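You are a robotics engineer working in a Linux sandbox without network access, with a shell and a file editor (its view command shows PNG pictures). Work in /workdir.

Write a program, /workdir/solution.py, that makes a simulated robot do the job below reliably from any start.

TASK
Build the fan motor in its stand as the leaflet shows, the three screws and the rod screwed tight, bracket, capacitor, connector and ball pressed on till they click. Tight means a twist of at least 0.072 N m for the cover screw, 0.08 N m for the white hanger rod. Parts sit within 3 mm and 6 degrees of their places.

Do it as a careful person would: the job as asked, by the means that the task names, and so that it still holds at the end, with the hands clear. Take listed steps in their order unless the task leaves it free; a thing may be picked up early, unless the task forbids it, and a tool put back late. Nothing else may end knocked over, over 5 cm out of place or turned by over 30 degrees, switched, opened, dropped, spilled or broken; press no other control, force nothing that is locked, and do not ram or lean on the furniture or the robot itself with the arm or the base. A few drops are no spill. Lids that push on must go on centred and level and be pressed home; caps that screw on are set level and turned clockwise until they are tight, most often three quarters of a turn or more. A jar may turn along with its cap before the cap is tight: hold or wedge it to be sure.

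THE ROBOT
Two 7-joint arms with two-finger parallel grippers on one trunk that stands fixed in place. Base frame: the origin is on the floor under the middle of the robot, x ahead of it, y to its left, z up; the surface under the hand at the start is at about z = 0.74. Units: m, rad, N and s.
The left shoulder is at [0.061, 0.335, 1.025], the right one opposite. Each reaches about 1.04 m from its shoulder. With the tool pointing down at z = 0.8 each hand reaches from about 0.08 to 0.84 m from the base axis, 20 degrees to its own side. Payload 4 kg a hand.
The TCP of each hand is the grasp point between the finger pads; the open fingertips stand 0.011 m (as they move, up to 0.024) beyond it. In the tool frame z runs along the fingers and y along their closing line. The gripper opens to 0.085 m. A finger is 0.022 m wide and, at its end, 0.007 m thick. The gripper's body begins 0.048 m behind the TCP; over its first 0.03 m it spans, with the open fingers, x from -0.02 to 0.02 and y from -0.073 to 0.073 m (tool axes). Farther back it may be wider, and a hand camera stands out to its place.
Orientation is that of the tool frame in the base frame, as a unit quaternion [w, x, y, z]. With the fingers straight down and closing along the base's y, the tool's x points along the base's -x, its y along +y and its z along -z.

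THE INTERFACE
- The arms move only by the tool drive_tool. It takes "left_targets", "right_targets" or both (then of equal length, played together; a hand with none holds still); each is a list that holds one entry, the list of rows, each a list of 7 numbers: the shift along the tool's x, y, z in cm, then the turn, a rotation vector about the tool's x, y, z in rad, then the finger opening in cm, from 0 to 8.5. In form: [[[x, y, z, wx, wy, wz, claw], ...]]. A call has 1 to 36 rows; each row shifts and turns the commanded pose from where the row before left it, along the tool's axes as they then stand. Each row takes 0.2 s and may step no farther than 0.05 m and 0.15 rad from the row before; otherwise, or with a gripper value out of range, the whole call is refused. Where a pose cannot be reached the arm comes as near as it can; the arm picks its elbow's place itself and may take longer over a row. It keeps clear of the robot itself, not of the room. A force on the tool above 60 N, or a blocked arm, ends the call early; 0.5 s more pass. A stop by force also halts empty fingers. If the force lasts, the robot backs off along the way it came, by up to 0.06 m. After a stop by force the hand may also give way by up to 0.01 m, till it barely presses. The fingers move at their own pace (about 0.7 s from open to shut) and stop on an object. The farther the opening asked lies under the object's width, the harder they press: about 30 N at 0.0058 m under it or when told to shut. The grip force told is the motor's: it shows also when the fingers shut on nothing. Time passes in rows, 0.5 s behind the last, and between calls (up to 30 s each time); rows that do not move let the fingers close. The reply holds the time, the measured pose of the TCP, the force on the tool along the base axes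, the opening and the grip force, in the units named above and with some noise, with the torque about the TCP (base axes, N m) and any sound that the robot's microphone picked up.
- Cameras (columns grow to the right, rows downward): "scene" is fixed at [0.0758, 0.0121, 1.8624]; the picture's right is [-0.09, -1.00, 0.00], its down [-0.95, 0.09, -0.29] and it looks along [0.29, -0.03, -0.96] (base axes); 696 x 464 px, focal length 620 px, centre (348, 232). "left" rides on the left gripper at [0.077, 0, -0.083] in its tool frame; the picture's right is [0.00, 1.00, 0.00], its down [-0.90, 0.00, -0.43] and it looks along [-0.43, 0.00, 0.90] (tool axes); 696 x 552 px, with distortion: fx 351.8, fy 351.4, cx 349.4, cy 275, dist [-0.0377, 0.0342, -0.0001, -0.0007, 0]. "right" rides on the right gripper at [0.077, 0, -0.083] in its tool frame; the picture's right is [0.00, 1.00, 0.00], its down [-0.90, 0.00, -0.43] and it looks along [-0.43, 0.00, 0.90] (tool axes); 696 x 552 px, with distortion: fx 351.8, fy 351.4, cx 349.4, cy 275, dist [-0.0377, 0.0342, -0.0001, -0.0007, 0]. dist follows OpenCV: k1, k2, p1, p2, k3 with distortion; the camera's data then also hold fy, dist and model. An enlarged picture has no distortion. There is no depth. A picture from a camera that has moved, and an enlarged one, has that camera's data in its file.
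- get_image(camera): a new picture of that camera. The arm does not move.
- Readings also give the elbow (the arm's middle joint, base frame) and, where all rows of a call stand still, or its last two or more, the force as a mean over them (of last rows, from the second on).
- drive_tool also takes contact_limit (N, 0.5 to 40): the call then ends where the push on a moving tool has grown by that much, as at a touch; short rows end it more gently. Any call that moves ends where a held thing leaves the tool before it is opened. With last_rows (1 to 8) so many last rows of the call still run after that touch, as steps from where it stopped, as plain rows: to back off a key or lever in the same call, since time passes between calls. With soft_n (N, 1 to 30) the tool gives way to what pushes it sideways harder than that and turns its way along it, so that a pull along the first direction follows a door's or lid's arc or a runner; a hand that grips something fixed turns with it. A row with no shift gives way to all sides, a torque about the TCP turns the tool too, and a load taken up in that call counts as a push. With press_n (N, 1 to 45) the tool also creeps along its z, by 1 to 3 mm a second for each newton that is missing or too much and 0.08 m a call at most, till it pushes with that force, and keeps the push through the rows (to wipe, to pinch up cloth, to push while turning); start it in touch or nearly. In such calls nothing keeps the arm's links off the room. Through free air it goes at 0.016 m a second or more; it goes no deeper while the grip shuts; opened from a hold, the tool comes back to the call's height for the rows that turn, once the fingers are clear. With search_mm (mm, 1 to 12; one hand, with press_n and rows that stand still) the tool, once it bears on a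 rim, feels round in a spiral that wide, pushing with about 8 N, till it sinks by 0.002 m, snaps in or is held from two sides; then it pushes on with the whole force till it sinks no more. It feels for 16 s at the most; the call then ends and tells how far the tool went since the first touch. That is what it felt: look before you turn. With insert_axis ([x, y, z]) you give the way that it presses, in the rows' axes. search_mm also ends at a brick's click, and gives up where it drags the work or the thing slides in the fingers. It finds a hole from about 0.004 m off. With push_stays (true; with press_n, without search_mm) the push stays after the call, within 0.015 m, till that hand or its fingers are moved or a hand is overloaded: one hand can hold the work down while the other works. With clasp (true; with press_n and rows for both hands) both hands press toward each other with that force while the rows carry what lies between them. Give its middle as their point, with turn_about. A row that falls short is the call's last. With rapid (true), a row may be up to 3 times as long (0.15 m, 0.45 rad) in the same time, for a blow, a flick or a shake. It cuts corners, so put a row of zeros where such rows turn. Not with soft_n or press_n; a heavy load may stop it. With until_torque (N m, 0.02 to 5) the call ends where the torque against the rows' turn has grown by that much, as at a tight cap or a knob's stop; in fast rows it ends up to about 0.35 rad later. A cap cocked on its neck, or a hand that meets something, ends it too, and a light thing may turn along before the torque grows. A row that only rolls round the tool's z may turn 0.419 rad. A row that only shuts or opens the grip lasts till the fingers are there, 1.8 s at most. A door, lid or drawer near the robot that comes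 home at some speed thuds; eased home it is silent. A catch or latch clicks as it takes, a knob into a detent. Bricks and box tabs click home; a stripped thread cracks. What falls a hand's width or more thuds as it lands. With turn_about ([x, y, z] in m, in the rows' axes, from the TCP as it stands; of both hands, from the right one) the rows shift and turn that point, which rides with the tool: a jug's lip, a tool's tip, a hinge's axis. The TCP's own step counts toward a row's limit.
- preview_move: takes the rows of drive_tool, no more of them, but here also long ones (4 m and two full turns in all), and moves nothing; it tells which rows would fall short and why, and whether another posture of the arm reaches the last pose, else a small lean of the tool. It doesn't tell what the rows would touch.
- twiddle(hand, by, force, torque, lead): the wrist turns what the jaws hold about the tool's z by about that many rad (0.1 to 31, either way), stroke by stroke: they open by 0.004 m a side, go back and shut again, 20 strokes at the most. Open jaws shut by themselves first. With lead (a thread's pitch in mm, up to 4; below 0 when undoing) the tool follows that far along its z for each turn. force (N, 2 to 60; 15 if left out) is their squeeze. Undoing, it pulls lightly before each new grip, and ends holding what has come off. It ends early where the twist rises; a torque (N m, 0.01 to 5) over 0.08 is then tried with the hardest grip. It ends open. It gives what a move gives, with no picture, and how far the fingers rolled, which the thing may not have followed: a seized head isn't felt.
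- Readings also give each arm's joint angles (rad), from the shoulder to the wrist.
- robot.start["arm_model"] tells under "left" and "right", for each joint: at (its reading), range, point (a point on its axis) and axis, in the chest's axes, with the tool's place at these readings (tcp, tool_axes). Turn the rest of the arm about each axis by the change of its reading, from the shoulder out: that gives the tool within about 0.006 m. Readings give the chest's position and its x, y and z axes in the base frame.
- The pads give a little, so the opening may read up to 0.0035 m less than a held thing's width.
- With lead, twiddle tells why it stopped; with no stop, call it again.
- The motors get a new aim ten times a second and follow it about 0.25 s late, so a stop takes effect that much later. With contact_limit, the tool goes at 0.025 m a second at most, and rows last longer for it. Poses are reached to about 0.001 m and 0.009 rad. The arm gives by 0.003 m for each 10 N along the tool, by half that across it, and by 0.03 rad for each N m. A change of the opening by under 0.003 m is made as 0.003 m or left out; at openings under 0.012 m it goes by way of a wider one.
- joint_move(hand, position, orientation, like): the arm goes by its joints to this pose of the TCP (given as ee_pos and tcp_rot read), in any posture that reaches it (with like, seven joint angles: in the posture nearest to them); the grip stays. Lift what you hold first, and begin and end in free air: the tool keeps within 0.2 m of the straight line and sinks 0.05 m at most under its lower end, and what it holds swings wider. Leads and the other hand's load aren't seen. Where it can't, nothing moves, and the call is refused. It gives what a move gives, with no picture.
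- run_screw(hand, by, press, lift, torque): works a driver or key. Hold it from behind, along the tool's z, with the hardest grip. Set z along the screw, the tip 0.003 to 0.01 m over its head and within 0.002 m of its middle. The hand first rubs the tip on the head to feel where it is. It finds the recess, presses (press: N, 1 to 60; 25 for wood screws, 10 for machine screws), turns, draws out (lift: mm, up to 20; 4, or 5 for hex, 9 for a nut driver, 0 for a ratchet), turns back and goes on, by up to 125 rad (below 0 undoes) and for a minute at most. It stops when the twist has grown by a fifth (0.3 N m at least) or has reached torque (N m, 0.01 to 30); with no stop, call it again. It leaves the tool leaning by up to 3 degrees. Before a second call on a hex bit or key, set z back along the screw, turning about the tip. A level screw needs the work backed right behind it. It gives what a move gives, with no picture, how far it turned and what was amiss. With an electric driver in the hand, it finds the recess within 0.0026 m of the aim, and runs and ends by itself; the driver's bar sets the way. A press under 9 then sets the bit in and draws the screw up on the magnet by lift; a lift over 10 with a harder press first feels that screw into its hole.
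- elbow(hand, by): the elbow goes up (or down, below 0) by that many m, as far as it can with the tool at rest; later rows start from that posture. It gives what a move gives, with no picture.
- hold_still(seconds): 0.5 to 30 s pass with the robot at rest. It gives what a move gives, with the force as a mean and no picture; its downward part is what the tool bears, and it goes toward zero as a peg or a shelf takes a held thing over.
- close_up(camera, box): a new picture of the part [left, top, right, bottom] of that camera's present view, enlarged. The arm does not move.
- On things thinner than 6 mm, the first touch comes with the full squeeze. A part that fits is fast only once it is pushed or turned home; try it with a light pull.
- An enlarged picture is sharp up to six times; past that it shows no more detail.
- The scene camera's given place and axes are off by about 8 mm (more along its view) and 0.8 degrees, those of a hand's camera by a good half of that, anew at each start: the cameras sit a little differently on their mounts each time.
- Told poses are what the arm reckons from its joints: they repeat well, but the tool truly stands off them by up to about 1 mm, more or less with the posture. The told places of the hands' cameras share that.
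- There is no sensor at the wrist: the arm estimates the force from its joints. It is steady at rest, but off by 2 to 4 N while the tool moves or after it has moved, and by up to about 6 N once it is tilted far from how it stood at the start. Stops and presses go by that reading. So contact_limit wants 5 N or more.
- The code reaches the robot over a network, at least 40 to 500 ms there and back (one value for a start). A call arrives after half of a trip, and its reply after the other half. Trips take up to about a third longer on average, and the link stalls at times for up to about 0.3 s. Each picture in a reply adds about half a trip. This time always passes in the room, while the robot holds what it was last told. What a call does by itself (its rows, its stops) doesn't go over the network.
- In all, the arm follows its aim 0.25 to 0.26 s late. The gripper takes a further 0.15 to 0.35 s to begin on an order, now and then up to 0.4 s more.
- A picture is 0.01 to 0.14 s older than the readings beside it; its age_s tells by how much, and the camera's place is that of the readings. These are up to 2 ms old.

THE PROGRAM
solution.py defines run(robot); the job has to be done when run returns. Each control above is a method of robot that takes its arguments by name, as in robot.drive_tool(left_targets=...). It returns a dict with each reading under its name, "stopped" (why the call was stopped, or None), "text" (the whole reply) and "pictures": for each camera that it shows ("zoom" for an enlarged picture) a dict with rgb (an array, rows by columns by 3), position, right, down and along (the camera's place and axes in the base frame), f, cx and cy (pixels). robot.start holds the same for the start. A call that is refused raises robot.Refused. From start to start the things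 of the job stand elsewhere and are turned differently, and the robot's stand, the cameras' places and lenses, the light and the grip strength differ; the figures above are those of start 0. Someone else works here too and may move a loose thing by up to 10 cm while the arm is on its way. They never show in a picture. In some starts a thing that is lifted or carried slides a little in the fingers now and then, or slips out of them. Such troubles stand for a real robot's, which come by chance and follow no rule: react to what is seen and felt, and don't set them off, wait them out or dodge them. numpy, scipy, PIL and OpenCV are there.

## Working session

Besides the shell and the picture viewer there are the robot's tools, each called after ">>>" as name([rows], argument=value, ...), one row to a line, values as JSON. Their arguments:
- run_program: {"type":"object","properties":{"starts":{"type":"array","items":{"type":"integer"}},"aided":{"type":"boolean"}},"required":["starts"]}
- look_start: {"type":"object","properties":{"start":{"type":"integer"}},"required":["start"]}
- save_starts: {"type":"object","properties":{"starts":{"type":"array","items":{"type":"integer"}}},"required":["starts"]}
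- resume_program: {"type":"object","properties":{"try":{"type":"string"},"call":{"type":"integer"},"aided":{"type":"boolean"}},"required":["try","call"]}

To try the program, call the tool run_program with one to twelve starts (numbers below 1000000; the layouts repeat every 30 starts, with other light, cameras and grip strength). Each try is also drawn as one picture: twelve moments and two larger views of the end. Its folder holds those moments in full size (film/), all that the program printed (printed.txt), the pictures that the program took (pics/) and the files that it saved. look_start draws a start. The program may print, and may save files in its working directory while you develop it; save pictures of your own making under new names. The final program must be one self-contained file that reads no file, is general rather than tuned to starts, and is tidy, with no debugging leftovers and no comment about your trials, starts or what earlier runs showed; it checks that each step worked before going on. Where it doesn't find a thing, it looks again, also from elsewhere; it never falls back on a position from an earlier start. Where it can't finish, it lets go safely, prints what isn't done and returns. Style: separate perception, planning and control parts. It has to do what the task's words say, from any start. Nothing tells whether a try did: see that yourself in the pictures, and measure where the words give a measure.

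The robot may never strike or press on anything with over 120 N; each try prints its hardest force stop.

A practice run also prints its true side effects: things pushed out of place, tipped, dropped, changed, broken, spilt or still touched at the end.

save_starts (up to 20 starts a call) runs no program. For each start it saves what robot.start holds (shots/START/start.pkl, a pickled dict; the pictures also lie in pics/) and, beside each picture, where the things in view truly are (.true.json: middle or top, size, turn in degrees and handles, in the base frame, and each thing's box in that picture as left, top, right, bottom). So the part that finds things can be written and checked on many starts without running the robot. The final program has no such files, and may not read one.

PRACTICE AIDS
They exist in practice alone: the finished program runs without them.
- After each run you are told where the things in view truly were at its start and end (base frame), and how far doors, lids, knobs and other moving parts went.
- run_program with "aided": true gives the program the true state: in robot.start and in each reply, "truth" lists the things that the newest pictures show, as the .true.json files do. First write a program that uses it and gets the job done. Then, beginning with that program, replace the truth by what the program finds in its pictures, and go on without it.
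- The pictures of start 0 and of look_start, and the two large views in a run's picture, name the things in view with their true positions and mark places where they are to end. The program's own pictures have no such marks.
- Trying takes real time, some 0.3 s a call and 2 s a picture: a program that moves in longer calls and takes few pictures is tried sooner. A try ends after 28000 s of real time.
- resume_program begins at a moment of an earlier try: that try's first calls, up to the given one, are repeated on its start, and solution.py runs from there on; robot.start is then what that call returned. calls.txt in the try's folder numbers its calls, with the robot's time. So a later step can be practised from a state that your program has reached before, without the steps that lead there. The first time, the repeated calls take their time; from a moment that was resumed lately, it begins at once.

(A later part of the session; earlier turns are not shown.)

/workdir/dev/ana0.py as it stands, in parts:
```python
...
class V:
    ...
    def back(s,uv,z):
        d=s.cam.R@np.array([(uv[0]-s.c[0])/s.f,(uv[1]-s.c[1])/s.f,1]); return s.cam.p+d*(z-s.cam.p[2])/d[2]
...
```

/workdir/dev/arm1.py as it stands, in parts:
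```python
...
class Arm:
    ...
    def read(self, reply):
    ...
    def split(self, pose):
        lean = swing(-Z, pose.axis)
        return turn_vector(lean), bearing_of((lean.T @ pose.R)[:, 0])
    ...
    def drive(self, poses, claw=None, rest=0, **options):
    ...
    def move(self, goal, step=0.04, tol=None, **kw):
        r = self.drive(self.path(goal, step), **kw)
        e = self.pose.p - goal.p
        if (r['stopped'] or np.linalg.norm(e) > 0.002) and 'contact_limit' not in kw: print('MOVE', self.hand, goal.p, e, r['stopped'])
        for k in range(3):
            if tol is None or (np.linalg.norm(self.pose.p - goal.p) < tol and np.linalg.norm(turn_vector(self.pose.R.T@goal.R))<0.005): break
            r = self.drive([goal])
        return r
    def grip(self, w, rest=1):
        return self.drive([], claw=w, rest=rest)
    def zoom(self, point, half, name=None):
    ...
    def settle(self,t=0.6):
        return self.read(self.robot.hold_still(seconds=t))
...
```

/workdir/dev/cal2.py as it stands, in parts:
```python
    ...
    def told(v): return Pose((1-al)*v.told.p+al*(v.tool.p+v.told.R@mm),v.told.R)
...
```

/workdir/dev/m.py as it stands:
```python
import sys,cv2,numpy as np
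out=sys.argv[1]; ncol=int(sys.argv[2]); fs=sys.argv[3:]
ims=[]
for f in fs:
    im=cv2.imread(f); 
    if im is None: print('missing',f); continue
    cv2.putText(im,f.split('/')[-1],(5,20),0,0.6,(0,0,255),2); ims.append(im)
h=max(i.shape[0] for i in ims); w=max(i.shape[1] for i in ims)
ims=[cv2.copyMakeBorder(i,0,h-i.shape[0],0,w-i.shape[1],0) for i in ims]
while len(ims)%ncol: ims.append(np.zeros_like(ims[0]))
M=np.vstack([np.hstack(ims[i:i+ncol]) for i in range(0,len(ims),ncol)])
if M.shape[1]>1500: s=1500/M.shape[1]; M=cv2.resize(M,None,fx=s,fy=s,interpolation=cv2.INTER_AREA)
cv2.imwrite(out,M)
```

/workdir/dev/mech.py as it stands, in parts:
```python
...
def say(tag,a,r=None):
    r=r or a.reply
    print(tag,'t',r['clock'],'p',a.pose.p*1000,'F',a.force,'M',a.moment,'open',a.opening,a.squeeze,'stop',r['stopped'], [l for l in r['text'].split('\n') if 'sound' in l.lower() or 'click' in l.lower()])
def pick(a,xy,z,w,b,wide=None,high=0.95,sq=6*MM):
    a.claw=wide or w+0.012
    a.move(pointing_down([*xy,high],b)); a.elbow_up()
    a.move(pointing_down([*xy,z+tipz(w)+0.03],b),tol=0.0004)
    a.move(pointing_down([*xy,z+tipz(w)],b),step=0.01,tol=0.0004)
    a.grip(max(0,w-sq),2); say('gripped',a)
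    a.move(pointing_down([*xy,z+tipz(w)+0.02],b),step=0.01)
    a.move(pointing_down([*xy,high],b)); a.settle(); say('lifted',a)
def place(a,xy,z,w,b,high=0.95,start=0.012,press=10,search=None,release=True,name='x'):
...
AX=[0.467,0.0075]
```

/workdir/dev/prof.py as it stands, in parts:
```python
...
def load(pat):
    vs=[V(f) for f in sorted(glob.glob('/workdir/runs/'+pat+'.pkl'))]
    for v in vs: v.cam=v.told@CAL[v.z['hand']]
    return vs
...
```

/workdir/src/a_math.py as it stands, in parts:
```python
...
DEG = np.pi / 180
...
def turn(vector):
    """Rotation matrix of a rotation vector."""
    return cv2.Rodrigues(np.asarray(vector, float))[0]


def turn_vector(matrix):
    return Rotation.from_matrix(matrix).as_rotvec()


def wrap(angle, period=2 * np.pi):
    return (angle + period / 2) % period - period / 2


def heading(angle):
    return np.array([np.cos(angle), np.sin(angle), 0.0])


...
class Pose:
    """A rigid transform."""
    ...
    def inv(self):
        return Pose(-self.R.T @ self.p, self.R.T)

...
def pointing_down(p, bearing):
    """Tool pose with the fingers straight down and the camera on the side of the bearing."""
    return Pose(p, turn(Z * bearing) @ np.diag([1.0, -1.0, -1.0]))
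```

View /workdir/pics/a.png

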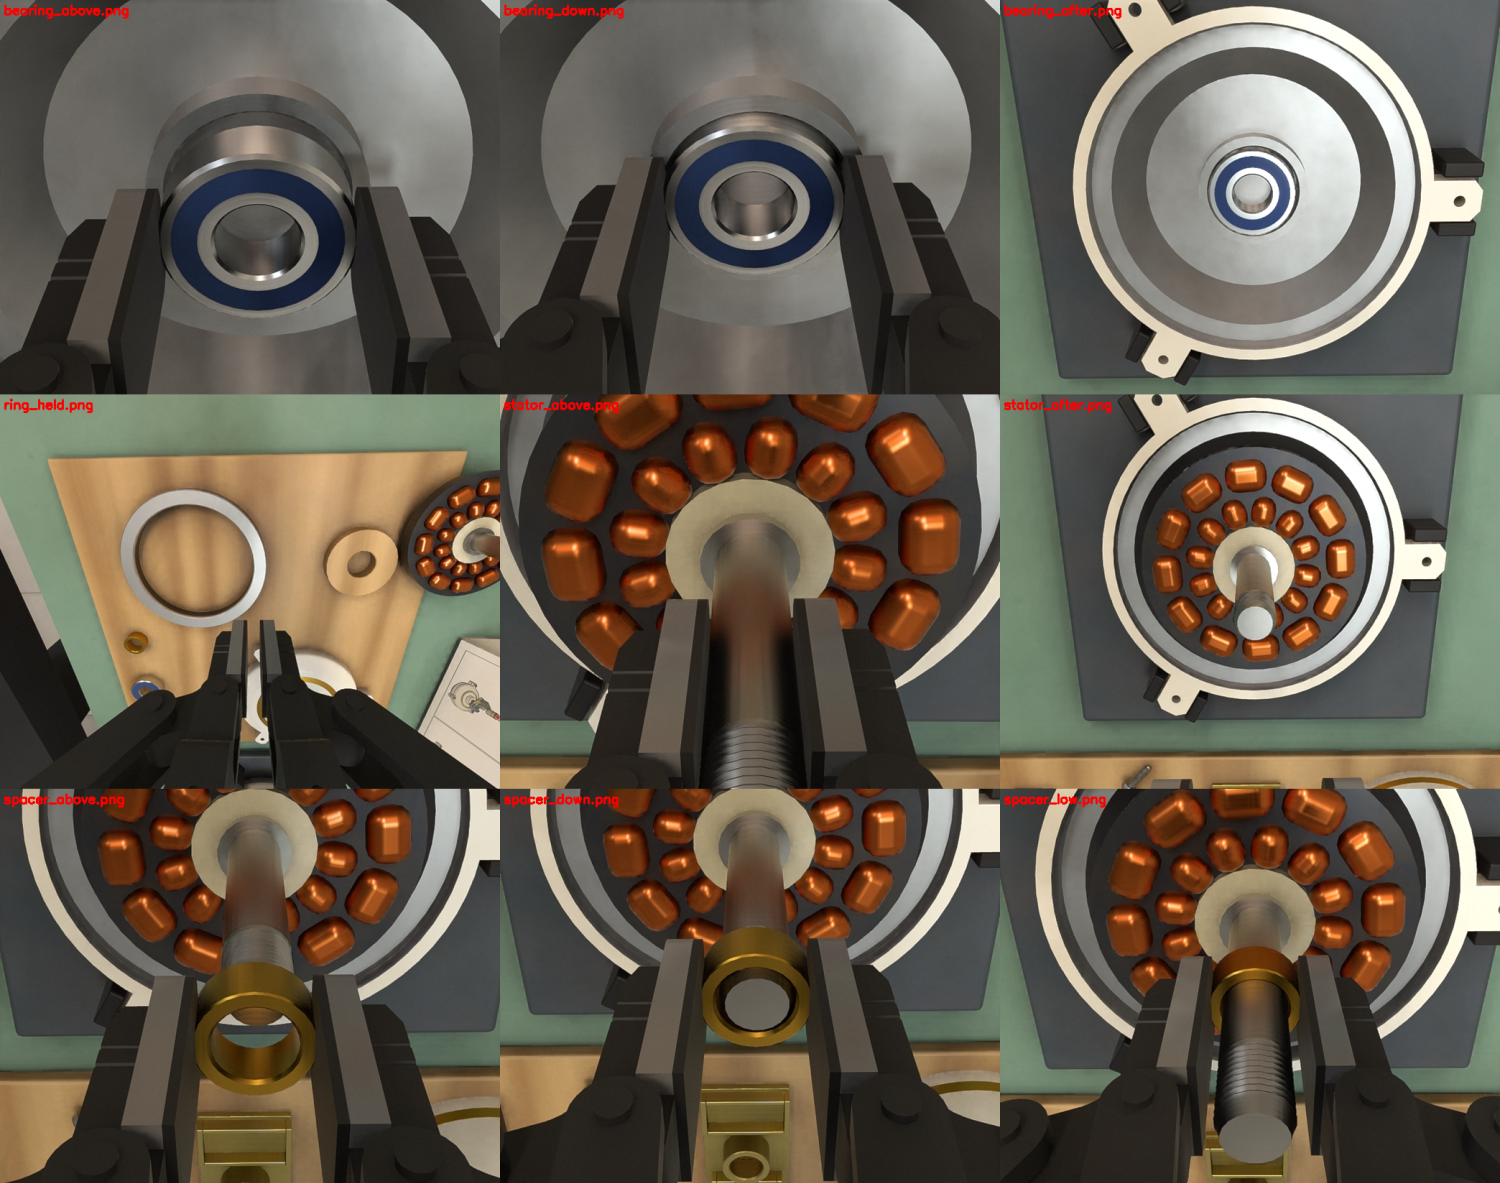

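```bash
cd /workdir; sed -n 38,56p runs/009_start0/calls.txt | cut -c1-150; cat src/a_math.py dev/arm1.py dev/mech.py > solution.py; cat >> solution.py <<'EOF'
def run(robot):
    L=Arm(robot,'left'); R=Arm(robot,'right')
    L.settle(); say('start',L)
    H=np.pi/2
    pick(L,[0.403+0.0565,0.383],0.7495,0.011,H,wide=0.025,sq=0.02,high=0.87)
    L.zoom(L.pose.p+[-0.05,0,-0.02],0.1,'ring_held')
    place(L,[AX[0]+0.0565,AX[1]],0.7815,0.011,H,name='ring',high=0.87)
    pick(L,[0.634,0.405],0.80,0.015,H,wide=0.035,high=1.0,sq=0.02)
    place(L,AX,0.819,0.015,H,search=4,high=1.0,name='stator',start=0.016)
    pick(L,[0.338,0.298],0.752,0.022,H)
    place(L,AX,0.797,0.022,H,name='spacer',start=0.076)
    pick(L,[0.338,0.233],0.752,0.035,H)
    place(L,AX,0.807,0.035,H,name='bearing2',start=0.066)
    pick(L,[0.507,0.218],0.748+0.027,0.045,H,sq=0.02)
    place(L,AX,0.781+0.027,0.045,H,name='cover',start=0.086,high=0.99)
EOF
```

```text
38 75.4 s hold_still
39 75.8 s close_up
40 78.1 s drive_tool
41 79.7 s hold_still
42 80.1 s close_up
43 82.1 s drive_tool
44 83.7 s drive_tool
45 85.6 s drive_tool
46 87.1 s hold_still
47 87.6 s close_up
48 90.8 s drive_tool
49 92.0 s elbow
50 93.7 s drive_tool
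51 94.9 s drive_tool
52 96.0 s drive_tool
53 97.2 s drive_tool
54 98.7 s drive_tool
55 100.5 s drive_tool
56 101.8 s drive_tool
```

>>> resume_program(try="009_start0", call=47, aided=true)

```text
start 0: the program ran to its end; ended at 332 s after 160 calls; force stops 0; side effects: none; picture: runs/010_start0/film.png
truly, at the start (base frame, m): ball bearing middle [0.338, 0.163, 0.753], turned -90.0 degrees; rotor ring middle [0.403, 0.383, 0.755], turned -90.0 degrees; wound stator middle [0.634, 0.405, 0.792], turned 64.0 degrees; brass spacer middle [0.338, 0.298, 0.753], turned -90.0 degrees; ball bearing middle [0.338, 0.233, 0.753], turned -90.0 degrees; upper motor cover middle [0.517, 0.218, 0.766], turned -90.0 degrees; black collar middle [0.339, -0.338, 0.757], turned 119.0 degrees; white bell cover middle [0.563, -0.178, 0.783], turned -90.0 degrees; cover screw middle [0.401, -0.124, 0.752], turned 44.0 degrees; cover screw middle [0.338, -0.183, 0.758], turned -90.0 degrees; cover screw middle [0.324, -0.245, 0.752], turned 39.0 degrees; clip bracket middle [0.463, -0.168, 0.755], turned -90.0 degrees; black box capacitor middle [0.463, -0.248, 0.761], turned -90.0 degrees; blue connector middle [0.514, -0.264, 0.757], turned -25.0 degrees; white hanger rod middle [0.578, -0.283, 0.807], turned -90.0 degrees; black hanger ball middle [0.596, -0.419, 0.759], turned -119.0 degrees
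truly, at the end (base frame, m): ball bearing middle [0.468, 0.008, 0.763], turned -90.0 degrees; rotor ring middle [0.468, 0.008, 0.781], turned -90.0 degrees; wound stator middle [0.468, 0.008, 0.812], turned 64.0 degrees; brass spacer middle [0.468, 0.008, 0.798], turned -89.0 degrees; ball bearing middle [0.468, 0.008, 0.808], turned -90.0 degrees; upper motor cover middle [0.477, 0.008, 0.799], turned -90.0 degrees; black collar middle [0.339, -0.338, 0.757], turned 119.0 degrees; white bell cover middle [0.563, -0.178, 0.783], turned -90.0 degrees; cover screw middle [0.401, -0.124, 0.752], turned 44.0 degrees; cover screw middle [0.338, -0.183, 0.758], turned -90.0 degrees; cover screw middle [0.324, -0.245, 0.752], turned 39.0 degrees; clip bracket middle [0.463, -0.168, 0.755], turned -90.0 degrees; black box capacitor middle [0.463, -0.248, 0.761], turned -90.0 degrees; blue connector middle [0.514, -0.264, 0.757], turned -25.0 degrees; white hanger rod middle [0.578, -0.283, 0.807], turned -90.0 degrees; black hanger ball middle [0.596, -0.419, 0.759], turned -119.0 degrees

gripped t 201.4 p [337.3 298.4 776.5] F [0.3 0.2 0.2] M [-0.17  0.07  0.03] open 0.0203 17.8 stop None []
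lifted t 206.2 p [337.7 297.9 949.4] F [0.9 0.2 0.3] M [-0.09  0.14  0.04] open 0.0203 17.9 stop None []
above t 220.1 p [467.    7.7 897.1] F [ 1.8 -1.   0.9] M [0.12 0.26 0.09] open 0.0203 18.3 stop None []
down (want 821.0) t 226.1 p [467.1   7.7 821.2] F [ 0.4 -1.2  1. ] M [0.14 0.01 0.06] open 0.0203 17.8 stop stopped in row 20 (left hand): the force on the tool changed by as much as was asked; the commanded pose now lies on the row's line, as far along as the tool got []
clock: 226.1
left_ee_pos: [0.4671, 0.0077, 0.8212]
left_tcp_rot: [0.003, 0.705, 0.71, 0.002]
left_force: [0.4, -1.2, 1.0]
left_moment: [0.14, 0.01, 0.06]
left_opening: 0.0203
left_gripper_force: 17.8

rest t 227.6 p [467.2   7.7 821.2] F [ 0.5 -1.1  0.5] M [0.11 0.02 0.07] open 0.0203 18.1 stop None []
MOVE left [0.338 0.233 0.95 ] [ 0.0005 -0.0003  0.0021] None
gripped t 254.0 p [337.9 233.5 774.2] F [ 0.7 -0.9 -0.4] M [ 0.12  0.08 -0.05] open 0.0347 22.9 stop None []
lifted t 259.0 p [338.1 233.2 949.9] F [-0.1 -0.2 -0.8] M [ 0.11 -0.08  0.06] open 0.0347 23.2 stop None []
above t 273.4 p [467.2   8.1 896.2] F [ 0.3 -1.5 -0.1] M [0.21 0.06 0.09] open 0.0347 23.0 stop None []
down (want 829.9) t 278.6 p [467.5   8.  828.8] F [-1.  -0.3  3.9] M [0.12 0.01 0.08] open 0.0347 22.7 stop None []
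clock: 278.6
left_ee_pos: [0.4675, 0.008, 0.8288]
left_tcp_rot: [0.001, 0.705, 0.709, 0.0]
left_force: [-1.0, -0.3, 3.9]
left_moment: [0.12, 0.01, 0.08]
left_opening: 0.0347
left_gripper_force: 22.7
l
rest t 280.2 p [467.5   8.  828.8] F [-1.  -0.3  3.9] M [0.11 0.   0.08] open 0.0347 23.5 stop None []
MOVE left [0.4675 0.008  0.8487] [-0.0003  0.0005 -0.003 ] None
gripped t 296.9 p [506.7 218.  796.9] F [-0.1 -0.4  1.9] M [0.09 0.12 0.04] open 0.0461 30.1 stop None []
lifted t 301.5 p [506.6 217.3 949.6] F [ 0.1 -1.3 -1.5] M [ 0.06 -0.01  0.04] open 0.0461 29.8 stop None []
above t 315.9 p [466.9   7.8 915.1] F [ 1.  -0.5 -1.9] M [-0.03  0.18  0.05] open 0.0461 29.8 stop None []
down (want 829.6) t 322.1 p [467.5   7.4 829.7] F [ 0.4 -0.7  2.6] M [0.1  0.22 0.03] open 0.0461 29.3 stop None []
clock: 322.1
left_ee_pos: [0.4675, 0.0074, 0.8297]
left_tcp_rot: [0.002, 0.706, 0.708, 0.001]
left_force: [0.4, -0.7, 2.6]
left_moment: [0.1, 0.22, 0.03]
left_opening: 0.0461
left_gripper_force: 29.3

rest t 323.6 p [467.2   7.5 829.7] F [ 0.1 -1.   2.7] M [0.07 0.24 0.13] open 0.0461 29.7 stop None []
```

```bash
cd /workdir; grep -v "^left_\|^clock\|^$" runs/010_start0/printed.txt | cut -c1-200 | head -14; python3 dev/m.py pics/a.png 3 runs/010_start0/{ring_held,ring_down,ring_after,spacer_down,bearing2_down,bearing2_after,cover_above,cover_down,cover_after}.png; tail -3 runs/010_start0/calls.txt
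```

```text
start t 89.4 p [467.5   6.9 949.7] F [1.2 0.5 1.1] M [-0.14  0.2   0.04] open 0.0429 0.0 stop None []
MOVE left [0.4595 0.383  0.87  ] [-0.003   0.0008  0.001 ] None
gripped t 105.3 p [459.5 383.3 773.3] F [-0.6  0.1  0.9] M [-0.25 -0.02 -0.03] open 0.012 29.8 stop None []
lifted t 109.8 p [460.3 383.1 869.6] F [ 0.9 -1.5 -2.1] M [0.11 0.02 0.13] open 0.012 29.4 stop None []
above t 126.0 p [523.3   7.4 817.9] F [ 0.8 -1.3 -2.9] M [ 0.07 -0.04  0.01] open 0.012 29.4 stop None []
down (want 805.8) t 128.3 p [523.    7.8 805. ] F [-1.7 -0.1  3. ] M [-0.07 -0.29  0.15] open 0.012 29.6 stop None []
rest t 129.9 p [523.    7.8 805. ] F [-1.3 -0.4  3.7] M [-0.06 -0.29  0.16] open 0.012 29.8 stop None []
gripped t 152.2 p [633.9 404.5 825.1] F [-1.1  0.  -0.1] M [-0.1  -0.16  0.02] open 0.0144 30.4 stop None []
lifted t 156.9 p [ 633.7  405.7 1000.2] F [-0.9 -0.6 -6.7] M [-0.01 -0.19  0.04] open 0.0144 29.5 stop None []
above t 172.8 p [466.9   7.7 859.6] F [-0.4 -1.7 -7.2] M [ 0.18 -0.07  0.1 ] open 0.0144 29.8 stop None []
down (want 843.3) t 175.8 p [467.3   7.7 844.3] F [-1.3 -0.4 -5.4] M [-0.03 -0.21 -0.01] open 0.0144 29.7 stop stopped in row 5 (left hand): the force on the tool changed by as much as was asked; the 
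rest t 177.3 p [467.4   7.7 844.3] F [-1.5 -0.5 -6.2] M [-0.03 -0.22  0.  ] open 0.0144 29.6 stop None []
gripped t 201.4 p [337.3 298.4 776.5] F [0.3 0.2 0.2] M [-0.17  0.07  0.03] open 0.0203 17.8 stop None []
lifted t 206.2 p [337.7 297.9 949.4] F [0.9 0.2 0.3] M [-0.09  0.14  0.04] open 0.0203 17.9 stop None []
205 329.8 s drive_tool
206 331.3 s hold_still
207 331.8 s close_up
```

View /workdir/pics/a.png

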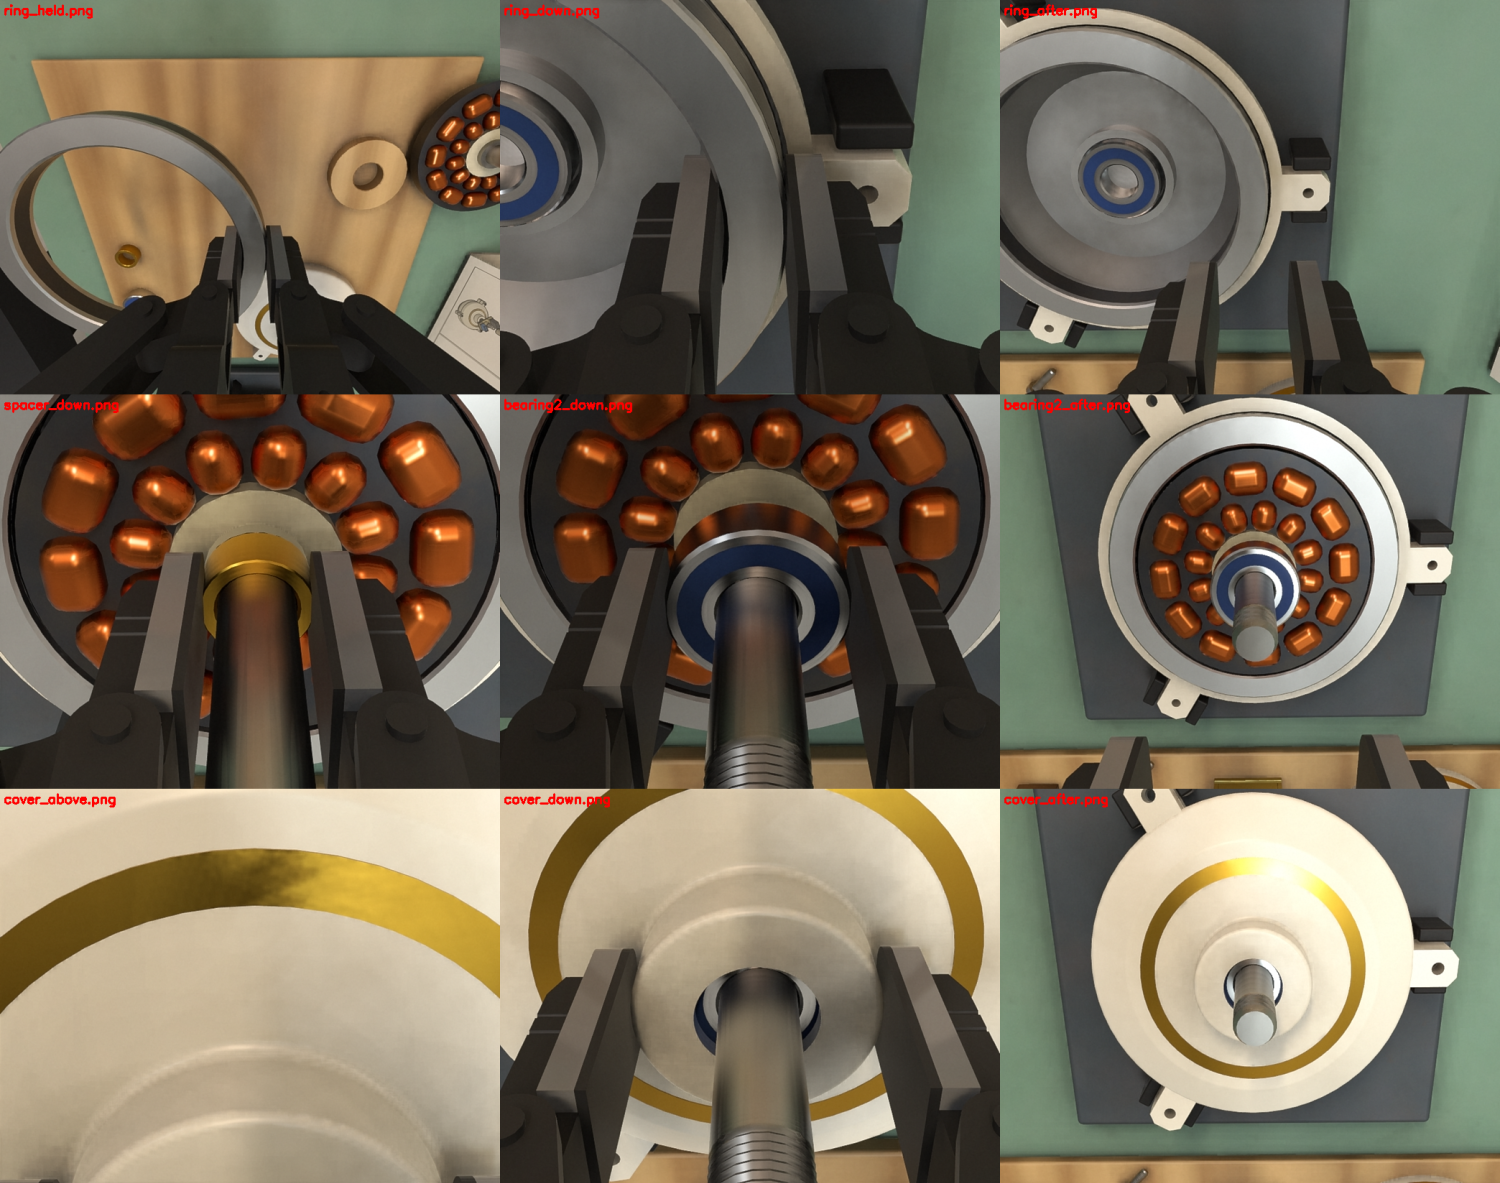

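```bash
cd /workdir; cat src/a_math.py dev/arm1.py dev/mech.py > solution.py; cat >> solution.py <<'EOF'
def run(robot):
    L=Arm(robot,'left'); R=Arm(robot,'right')
    L.settle(); R.read(L.reply)
    L.move(pointing_down([0.40,0.35,1.0],0.5))
    H=np.pi/2
    ax=np.array([0.4675,0.0075,0])
    a=-120*DEG
    e=(ax+0.078*heading(a))[:2]
    b=a+np.pi
    pick(R,[0.338,-0.183],0.7643,0.0088,b,wide=0.022,sq=0.02,high=0.87)
    R.zoom(R.pose@[0,0,0.03],0.02,'screw_held')
    place(R,e,0.7915,0.0088,b,name='screw',start=0.02,high=0.87,release=False)
    for k in range(3):
        r=R.read(robot.twiddle(hand='right',by=6.0,force=15,torque=0.08,lead=1.0)); say('tw',R); print([l for l in r['text'].split('\n') if not l.startswith(('left','right_','chest'))])
        R.zoom([*e,0.795],0.03,'tw%d'%k)
EOF
```

```text
(no output)
```

>>> resume_program(try="010_start0", call=207, aided=true)

```text
start 0: the program ran to its end; ended at 385 s after 38 calls; force stops 0; side effects: none; picture: runs/011_start0/film.png
truly, at the start (base frame, m): ball bearing middle [0.338, 0.163, 0.753], turned -90.0 degrees; rotor ring middle [0.403, 0.383, 0.755], turned -90.0 degrees; wound stator middle [0.634, 0.405, 0.792], turned 64.0 degrees; brass spacer middle [0.338, 0.298, 0.753], turned -90.0 degrees; ball bearing middle [0.338, 0.233, 0.753], turned -90.0 degrees; upper motor cover middle [0.517, 0.218, 0.766], turned -90.0 degrees; black collar middle [0.339, -0.338, 0.757], turned 119.0 degrees; white bell cover middle [0.563, -0.178, 0.783], turned -90.0 degrees; cover screw middle [0.401, -0.124, 0.752], turned 44.0 degrees; cover screw middle [0.338, -0.183, 0.758], turned -90.0 degrees; cover screw middle [0.324, -0.245, 0.752], turned 39.0 degrees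; clip bracket middle [0.463, -0.168, 0.755], turned -90.0 degrees; black box capacitor middle [0.463, -0.248, 0.761], turned -90.0 degrees; blue connector middle [0.514, -0.264, 0.757], turned -25.0 degrees; white hanger rod middle [0.578, -0.283, 0.807], turned -90.0 degrees; black hanger ball middle [0.596, -0.419, 0.759], turned -119.0 degrees
truly, at the end (base frame, m): ball bearing middle [0.468, 0.008, 0.763], turned -90.0 degrees; wound stator middle [0.468, 0.008, 0.812], turned 64.0 degrees; ball bearing middle [0.468, 0.008, 0.808], turned -90.0 degrees; upper motor cover middle [0.477, 0.008, 0.799], turned -90.0 degrees; black collar middle [0.339, -0.338, 0.757], turned 119.0 degrees; white bell cover middle [0.563, -0.178, 0.783], turned -90.0 degrees; cover screw middle [0.4, -0.124, 0.751], turned 101.0 degrees; cover screw middle [0.476, -0.098, 0.743], turned -45.0 degrees; cover screw middle [0.324, -0.246, 0.751], turned -18.0 degrees; clip bracket middle [0.463, -0.168, 0.755], turned -90.0 degrees; black box capacitor middle [0.463, -0.248, 0.761], turned -90.0 degrees; blue connector middle [0.514, -0.264, 0.757], turned -25.0 degrees; white hanger rod middle [0.578, -0.283, 0.807], turned -90.0 degrees; black hanger ball middle [0.596, -0.419, 0.759], turned -119.0 degrees; lower motor cover middle [0.477, 0.008, 0.766], turned -90.0 degrees; motor stand middle [0.468, 0.007, 0.759], turned -90.0 degrees
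gripped t 352.2 p [ 337.8 -182.8  789.1] F [ 0.6 -0.1 -1.1] M [ 0.1   0.03 -0.02] open 0.0088 29.7 stop None []
lifted t 356.4 p [ 338.3 -183.6  870.1] F [-0.6  1.1 -1.2] M [-0.02  0.01 -0.1 ] open 0.0088 29.7 stop None []
above t 371.1 p [428.2 -60.8 836.1] F [ 0.   0.7 -1.9] M [-0.07  0.06 -0.04] open 0.0088 30.0 stop None []
down (want 815.8) t 372.9 p [428.6 -60.7 829.8] F [-0.4 -0.8 -1.3] M [ 0.18 -0.17 -0.04] open 0.0 23.1 stop stopped in row 2 (right hand): the held thing left the tool; the commanded pose is now the measured one []
clock: 372.9
left_ee_pos: [0.4013, 0.35, 1.0011]
left_tcp_rot: [0.0, 0.97, 0.244, 0.0]
left_force: [1.8, 0.9, 1.9]
left_moment: [-0.22, 0.16, 0.08]
left_opening: 0.0536
left_gripper_force: 0.0
left_jo
rest t 374.4 p [428.5 -60.5 829.7] F [-0.3 -0.7 -1.7] M [ 0.14 -0.08 -0.04] open 0.0 23.4 stop None []
tw t 377.6 p [428.5 -60.5 829.6] F [-0.3 -0.7 -1.6] M [ 0.15 -0.09 -0.03] open 0.0 23.0 stop the jaws are shut, and hold nothing []
['clock: 377.6', 'fingers rolled: 0.0', 'strokes: 0', 'stopped: the jaws are shut, and hold nothing']
tw t 380.7 p [428.5 -60.5 829.6] F [-0.4 -0.7 -1.6] M [ 0.16 -0.1  -0.03] open 0.0 23.5 stop the jaws are shut, and hold nothing []
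['clock: 380.7', 'fingers rolled: 0.0', 'strokes: 0', 'stopped: the jaws are shut, and hold nothing']
tw t 383.8 p [428.5 -60.5 829.6] F [-0.3 -0.7 -1.6] M [ 0.15 -0.09 -0.03] open 0.0 23.6 stop the jaws are shut, and hold nothing []
['clock: 383.8', 'fingers rolled: 0.0', 'strokes: 0', 'stopped: the jaws are shut, and hold nothing']
```

```bash
cd /workdir; grep -v "^left_\|^clock\|^$" runs/011_start0/printed.txt | cut -c1-200 | head -4; python3 dev/m.py pics/a.png 3 runs/011_start0/{screw_held,screw_above,screw_down}.png; cat runs/011_start0/calls.txt | tail -40 | tr '\n' ';'
```

```text
gripped t 352.2 p [ 337.8 -182.8  789.1] F [ 0.6 -0.1 -1.1] M [ 0.1   0.03 -0.02] open 0.0088 29.7 stop None []
lifted t 356.4 p [ 338.3 -183.6  870.1] F [-0.6  1.1 -1.2] M [-0.02  0.01 -0.1 ] open 0.0088 29.7 stop None []
above t 371.1 p [428.2 -60.8 836.1] F [ 0.   0.7 -1.9] M [-0.07  0.06 -0.04] open 0.0088 30.0 stop None []
down (want 815.8) t 372.9 p [428.6 -60.7 829.8] F [-0.4 -0.8 -1.3] M [ 0.18 -0.17 -0.04] open 0.0 23.1 stop stopped in row 2 (right hand): the held thing left the tool; the commanded pose is now the m
206 331.3 s hold_still;207 331.8 s close_up;208 333.5 s hold_still;209 336.3 s drive_tool;210 339.0 s drive_tool;211 340.3 s elbow;212 341.6 s drive_tool;213 342.8 s drive_tool;214 343.9 s drive_tool;215 345.0 s drive_tool;216 346.7 s drive_tool;217 348.0 s drive_tool;218 349.1 s drive_tool;219 350.3 s drive_tool;220 352.2 s drive_tool;221 353.6 s drive_tool;222 354.9 s drive_tool;223 356.4 s hold_still;224 356.9 s close_up;225 359.1 s drive_tool;226 360.4 s elbow;227 361.5 s drive_tool;228 362.6 s drive_tool;229 363.7 s drive_tool;230 364.9 s drive_tool;231 366.0 s drive_tool;232 367.2 s drive_tool;233 368.3 s drive_tool;234 369.5 s drive_tool;235 371.1 s hold_still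;236 371.6 s close_up;237 372.9 s drive_tool;238 374.4 s hold_still;239 374.9 s close_up;240 377.6 s twiddle;241 378.1 s close_up;242 380.7 s twiddle;243 381.2 s close_up;244 383.8 s twiddle;245 384.3 s close_up;
```

View /workdir/pics/a.png

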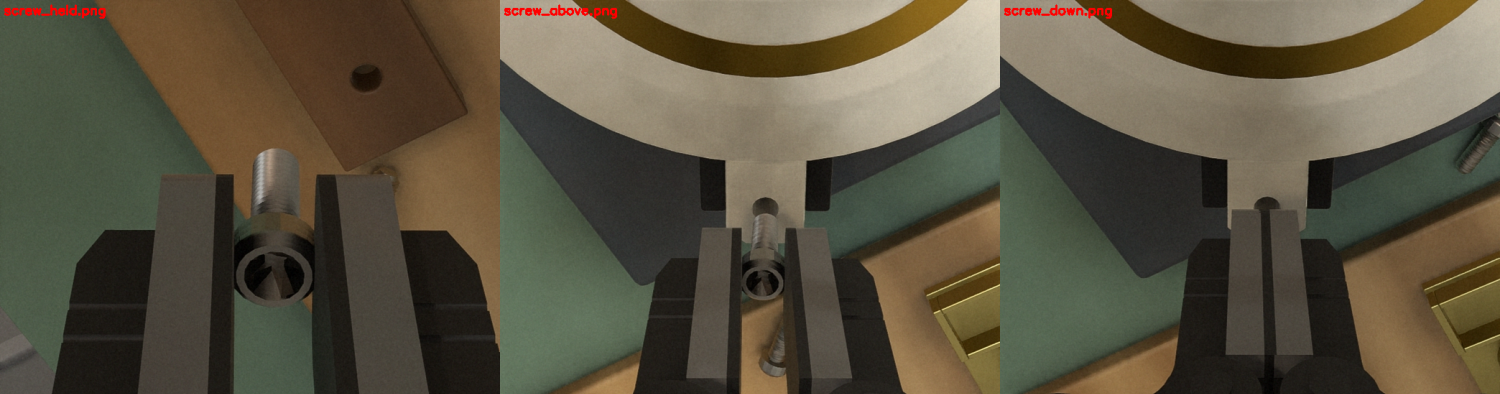

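```bash
cd /workdir; cat > /tmp/t.py <<'EOF'
exec(open('/workdir/dev/ana0.py').read())
c=pickle.load(open('dev/calR.pkl','rb')); print(c*1000)
mm=np.array([0,-0.9026*0.077-0.4305*-0.083,-0.4305*0.077+0.9026*-0.083])
for n,pts in (('screw_held',[((274*696/500,275*696/500),None)]),('screw_above',[((265*696/500,206*696/500),0.7913),((262*696/500,284*696/500),None)]),('screw_down',[((267*696/500,206*696/500),0.7913)])):
    v=V('runs/011_start0/%s.pkl'%n); v.cam=v.told@Pose(c[:3],turn(c[3:6]))
    print(n,'tool',v.tool.p*1000,'off',(v.told.p-v.tool.p-v.told.R@mm)*1e3)
    for uv,z in pts:
        zz=z or v.tool.p[2]-(0.7891-0.768)
        p=v.back(uv,zz); print('  ',p*1000,(v.tool.inv()@p)*1000)
EOF
python3 /tmp/t.py
```

```text
[ -2.6233  -1.1207   1.3375   5.3547   3.0392  -4.6483 468.6762   5.5099 781.1475  -1.9055]
screw_held tool [ 338.3 -183.6  870.1] off [ 0.154  -0.4215  0.3454]
   [ 338.2556 -184.6596  849.    ] [-1.0358  0.587  21.0931]
screw_above tool [428.2 -60.8 836.1] off [ 0.3861 -0.1108  0.4199]
   [429.7    -61.0082 791.3   ] [ 0.4049  1.5128 44.7982]
   [428.1204 -61.8361 815.    ] [-1.0151  0.5028 21.0952]
screw_down tool [428.5 -60.5 829.7] off [-0.2817 -0.4094  0.1663]
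   [429.3788 -61.4354 791.3   ] [-0.5896  1.2815 38.3955]
```

```bash
cd /workdir; cat src/a_math.py dev/arm1.py dev/mech.py > solution.py; cat >> solution.py <<'EOF'
def txt(r): print([l for l in r['text'].split('\n') if not l.startswith(('left','right_','chest'))])
def run(robot):
    L=Arm(robot,'left'); R=Arm(robot,'right')
    R.settle(); R.claw=0
    ax=np.array([0.4675,0.0075,0])
    a=-120*DEG
    e=np.array([0.4295,-0.0603])
    b=a+np.pi
    R.move(pointing_down([*e,0.87],b))
    R.move(pointing_down([*e,0.834],b),tol=0.0002); R.settle(); say('above',R); R.zoom([*e,0.795],0.02,'above')
    R.move(pointing_down([*e,0.822],b),step=0.002,contact_limit=5); say('down',R); R.settle(); say('down',R); R.zoom([*e,0.795],0.02,'down')
    if R.opening<0.005: return
    R.grip(0.018,2); R.zoom([*e,0.795],0.02,'released')
    R.move(pointing_down([*e,0.819],b),step=0.002,contact_limit=5); say('down',R)
    R.zoom([*e,0.795],0.02,'released2')
    for k in range(3):
        r=R.read(robot.twiddle(hand='right',by=6.0,force=15,torque=0.08,lead=1.0)); say('tw',R); txt(r)
        R.zoom([*e,0.795],0.02,'tw%d'%k)
EOF
```

```text
(no output)
```

>>> resume_program(try="011_start0", call=224, aided=true)

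```text
start 0: the program ran to its end; ended at 464 s after 21 calls; force stops 0; side effects: cf upper is still touched; picture: runs/012_start0/film.png
truly, at the start (base frame, m): ball bearing middle [0.338, 0.163, 0.753], turned -90.0 degrees; rotor ring middle [0.403, 0.383, 0.755], turned -90.0 degrees; wound stator middle [0.634, 0.405, 0.792], turned 64.0 degrees; brass spacer middle [0.338, 0.298, 0.753], turned -90.0 degrees; ball bearing middle [0.338, 0.233, 0.753], turned -90.0 degrees; upper motor cover middle [0.517, 0.218, 0.766], turned -90.0 degrees; black collar middle [0.339, -0.338, 0.757], turned 119.0 degrees; white bell cover middle [0.563, -0.178, 0.783], turned -90.0 degrees; cover screw middle [0.401, -0.124, 0.752], turned 44.0 degrees; cover screw middle [0.338, -0.183, 0.758], turned -90.0 degrees; cover screw middle [0.324, -0.245, 0.752], turned 39.0 degrees; clip bracket middle [0.463, -0.168, 0.755], turned -90.0 degrees; black box capacitor middle [0.463, -0.248, 0.761], turned -90.0 degrees; blue connector middle [0.514, -0.264, 0.757], turned -25.0 degrees; white hanger rod middle [0.578, -0.283, 0.807], turned -90.0 degrees; black hanger ball middle [0.596, -0.419, 0.759], turned -119.0 degrees
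truly, at the end (base frame, m): wound stator middle [0.468, 0.008, 0.812], turned 64.0 degrees; ball bearing middle [0.468, 0.008, 0.808], turned -90.0 degrees; upper motor cover middle [0.477, 0.008, 0.799], turned -90.0 degrees; black collar middle [0.339, -0.338, 0.757], turned 119.0 degrees; white bell cover middle [0.563, -0.178, 0.783], turned -90.0 degrees; cover screw middle [0.4, -0.124, 0.751], turned 101.0 degrees; cover screw middle [0.429, -0.06, 0.788], turned -43.0 degrees; clip bracket middle [0.463, -0.168, 0.755], turned -90.0 degrees; black box capacitor middle [0.463, -0.248, 0.761], turned -90.0 degrees; blue connector middle [0.514, -0.264, 0.757], turned -25.0 degrees; white hanger rod middle [0.578, -0.283, 0.807], turned -90.0 degrees; black hanger ball middle [0.596, -0.419, 0.759], turned -119.0 degrees; lower motor cover middle [0.477, 0.008, 0.766], turned -90.0 degrees; motor stand middle [0.468, 0.007, 0.759], turned -90.0 degrees; yellow screwdriver middle [0.396, -0.252, 0.768], turned 90.0 degrees; hanger parts board middle [0.463, -0.283, 0.752], turned -90.0 degrees
above t 366.8 p [429.2 -60.6 833.4] F [ 1.   0.4 -1.6] M [-0.03  0.21 -0.1 ] open 0.0088 30.2 stop None []
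down t 369.6 p [429.5 -59.8 822.3] F [ 0.6  1.3 -1.6] M [-0.27 -0.01  0.07] open 0.0088 30.3 stop None []
down t 371.1 p [429.6 -59.8 822.6] F [ 0.6  0.6 -1.5] M [-0.27  0.    0.06] open 0.0088 29.8 stop None []
down t 375.5 p [429.  -60.1 818.7] F [-0.4  0.  -1.5] M [ 0.06 -0.08  0.11] open 0.0179 0.2 stop None []
tw t 398.7 p [429.2 -60.6 818.9] F [ 0.   0.7 -1.7] M [ 0.   -0.03 -0.05] open 0.0147 0.1 stop None []
['clock: 398.7', 'fingers rolled: 6.004', 'strokes: 3']
tw t 430.5 p [429.1 -61.  818.6] F [ 0.7  1.  -1. ] M [-0.08  0.06 -0.18] open 0.0147 0.0 stop None []
['clock: 430.5', 'fingers rolled: 6.004', 'strokes: 3']
tw t 462.8 p [429.2 -61.7 818.6] F [-0.1  0.  -0.7] M [ 0.06 -0.17 -0.05] open 0.0147 0.1 stop None []
['clock: 462.8', 'fingers rolled: 6.004', 'strokes: 4']
```

```bash
cd /workdir; python3 dev/m.py pics/a.png 4 runs/012_start0/{above,down,released,released2,tw0,tw1,tw2}.png; tail -22 runs/012_start0/calls.txt | tr '\n' ';'
```

```text
224 356.9 s close_up;225 358.7 s hold_still;226 360.6 s drive_tool;227 361.8 s drive_tool;228 362.9 s drive_tool;229 364.1 s drive_tool;230 365.2 s drive_tool;231 366.8 s hold_still;232 367.2 s close_up;233 369.6 s drive_tool;234 371.1 s hold_still;235 371.6 s close_up;236 373.5 s drive_tool;237 373.9 s close_up;238 375.5 s drive_tool;239 376.0 s close_up;240 398.7 s twiddle;241 399.1 s close_up;242 430.5 s twiddle;243 430.9 s close_up;244 462.8 s twiddle;245 463.3 s close_up;
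```

View /workdir/pics/a.png

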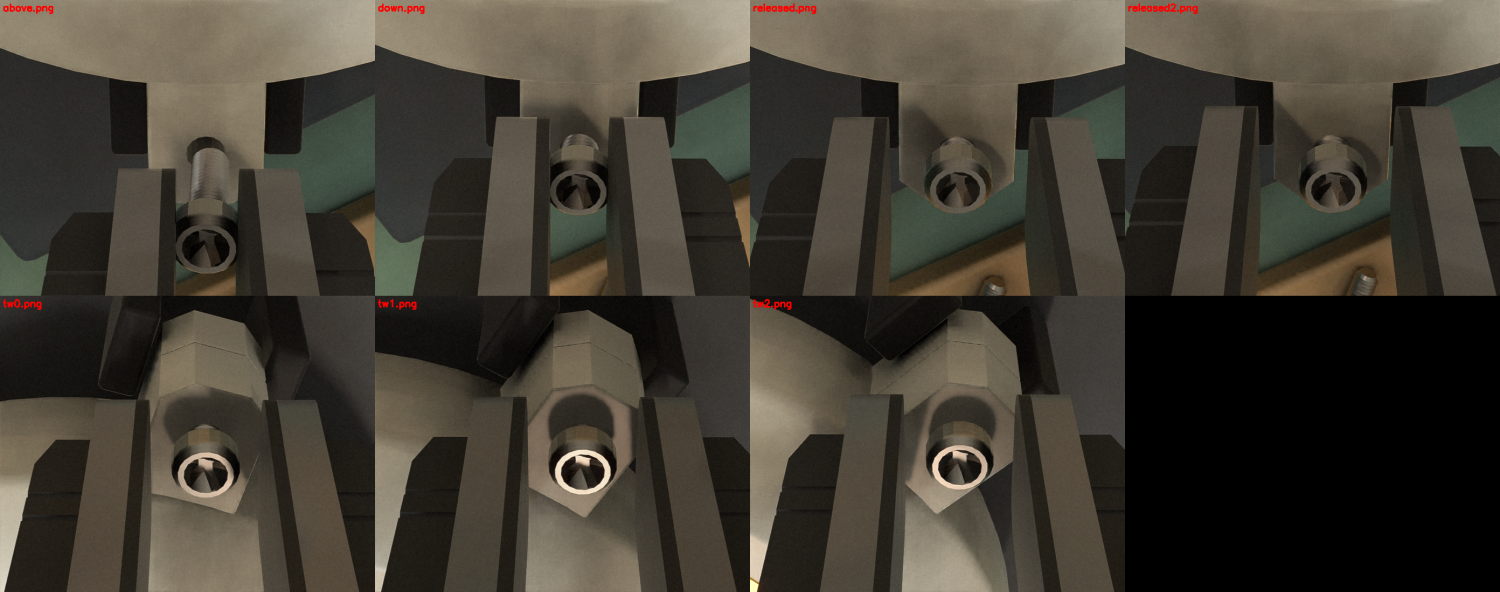

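```bash
cd /workdir; cat src/a_math.py dev/arm1.py dev/mech.py > solution.py; cat >> solution.py <<'EOF'
def txt(r): print([l for l in r['text'].split('\n') if not l.startswith(('left','right_','chest'))])
def run(robot):
    L=Arm(robot,'left'); R=Arm(robot,'right')
    R.settle(); R.claw=0.018
    a=-120*DEG
    e=np.array([0.4295,-0.0603,0])
    b=a+np.pi; d=0.007
    def at(ang,tip):
        return pointing_down(e-d*heading(b+ang)+Z*(tip+0.0238),b+ang)
    def arc(a0,a1,z0,z1,step):
        n=int(np.ceil(abs(a1-a0)/step)); return [at(a0+(a1-a0)*t,z0+(z1-z0)*t) for t in np.arange(1,n+1)/n]
    def rows(poses,claw):
        out=[];last=R.pose
        for p in poses:
            q=last.inv()@p; out.append([*map(float,q.p*100),*map(float,turn_vector(q.R)),claw*100]); last=p
        return out
    z=0.797; H=np.pi/2; ang=0
    for k in range(16):
        zz=max(z-0.002,0.7925)
        R.read(robot.drive_tool(right_targets=[[[0]*6+[1.6]]+rows(arc(ang,H,R.pose.p[2]-0.0238,zz,0.4),0.016)],rapid=True))
        R.claw=0.016
        R.drive([at(H,zz)])
        t0=R.reply['clock']
        r=R.read(robot.drive_tool(right_targets=[[[0]*6+[0]]+rows(arc(H,-H,zz,max(zz-0.0005,0.7925),0.14),0)],until_torque=0.07)); say('stroke %d'%k,R); print('   err',(R.pose@[d,0,0]-e)*1000)
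        ang=wrap(R.split(R.pose)[1]-b); z-=0.0005
        if k%3==0: R.zoom(e+Z*0.795,0.02,'s%d'%k)
        if r['stopped']:
            R.claw=0
            print('ang',ang); R.settle(); say('  rest',R); R.zoom(e+Z*0.795,0.02,'stop%d'%k)
            if k>=8: break
    for k in range(24):
        ang-=0.05
        R.drive([at(ang,0.7925)],rest=3); print(k,round(wrap(R.split(R.pose)[1]-b),3),R.moment,R.force,round(R.moment[2]+np.cross(R.pose.p-e,R.force)[2],3),R.opening); txt(R.reply)
        if k%6==5: R.zoom(e+Z*0.795,0.02,'t%d'%k)
    R.grip(0.016,3); say('open',R); R.zoom(e+Z*0.795,0.02,'end')
EOF
```

```text
(no output)
```

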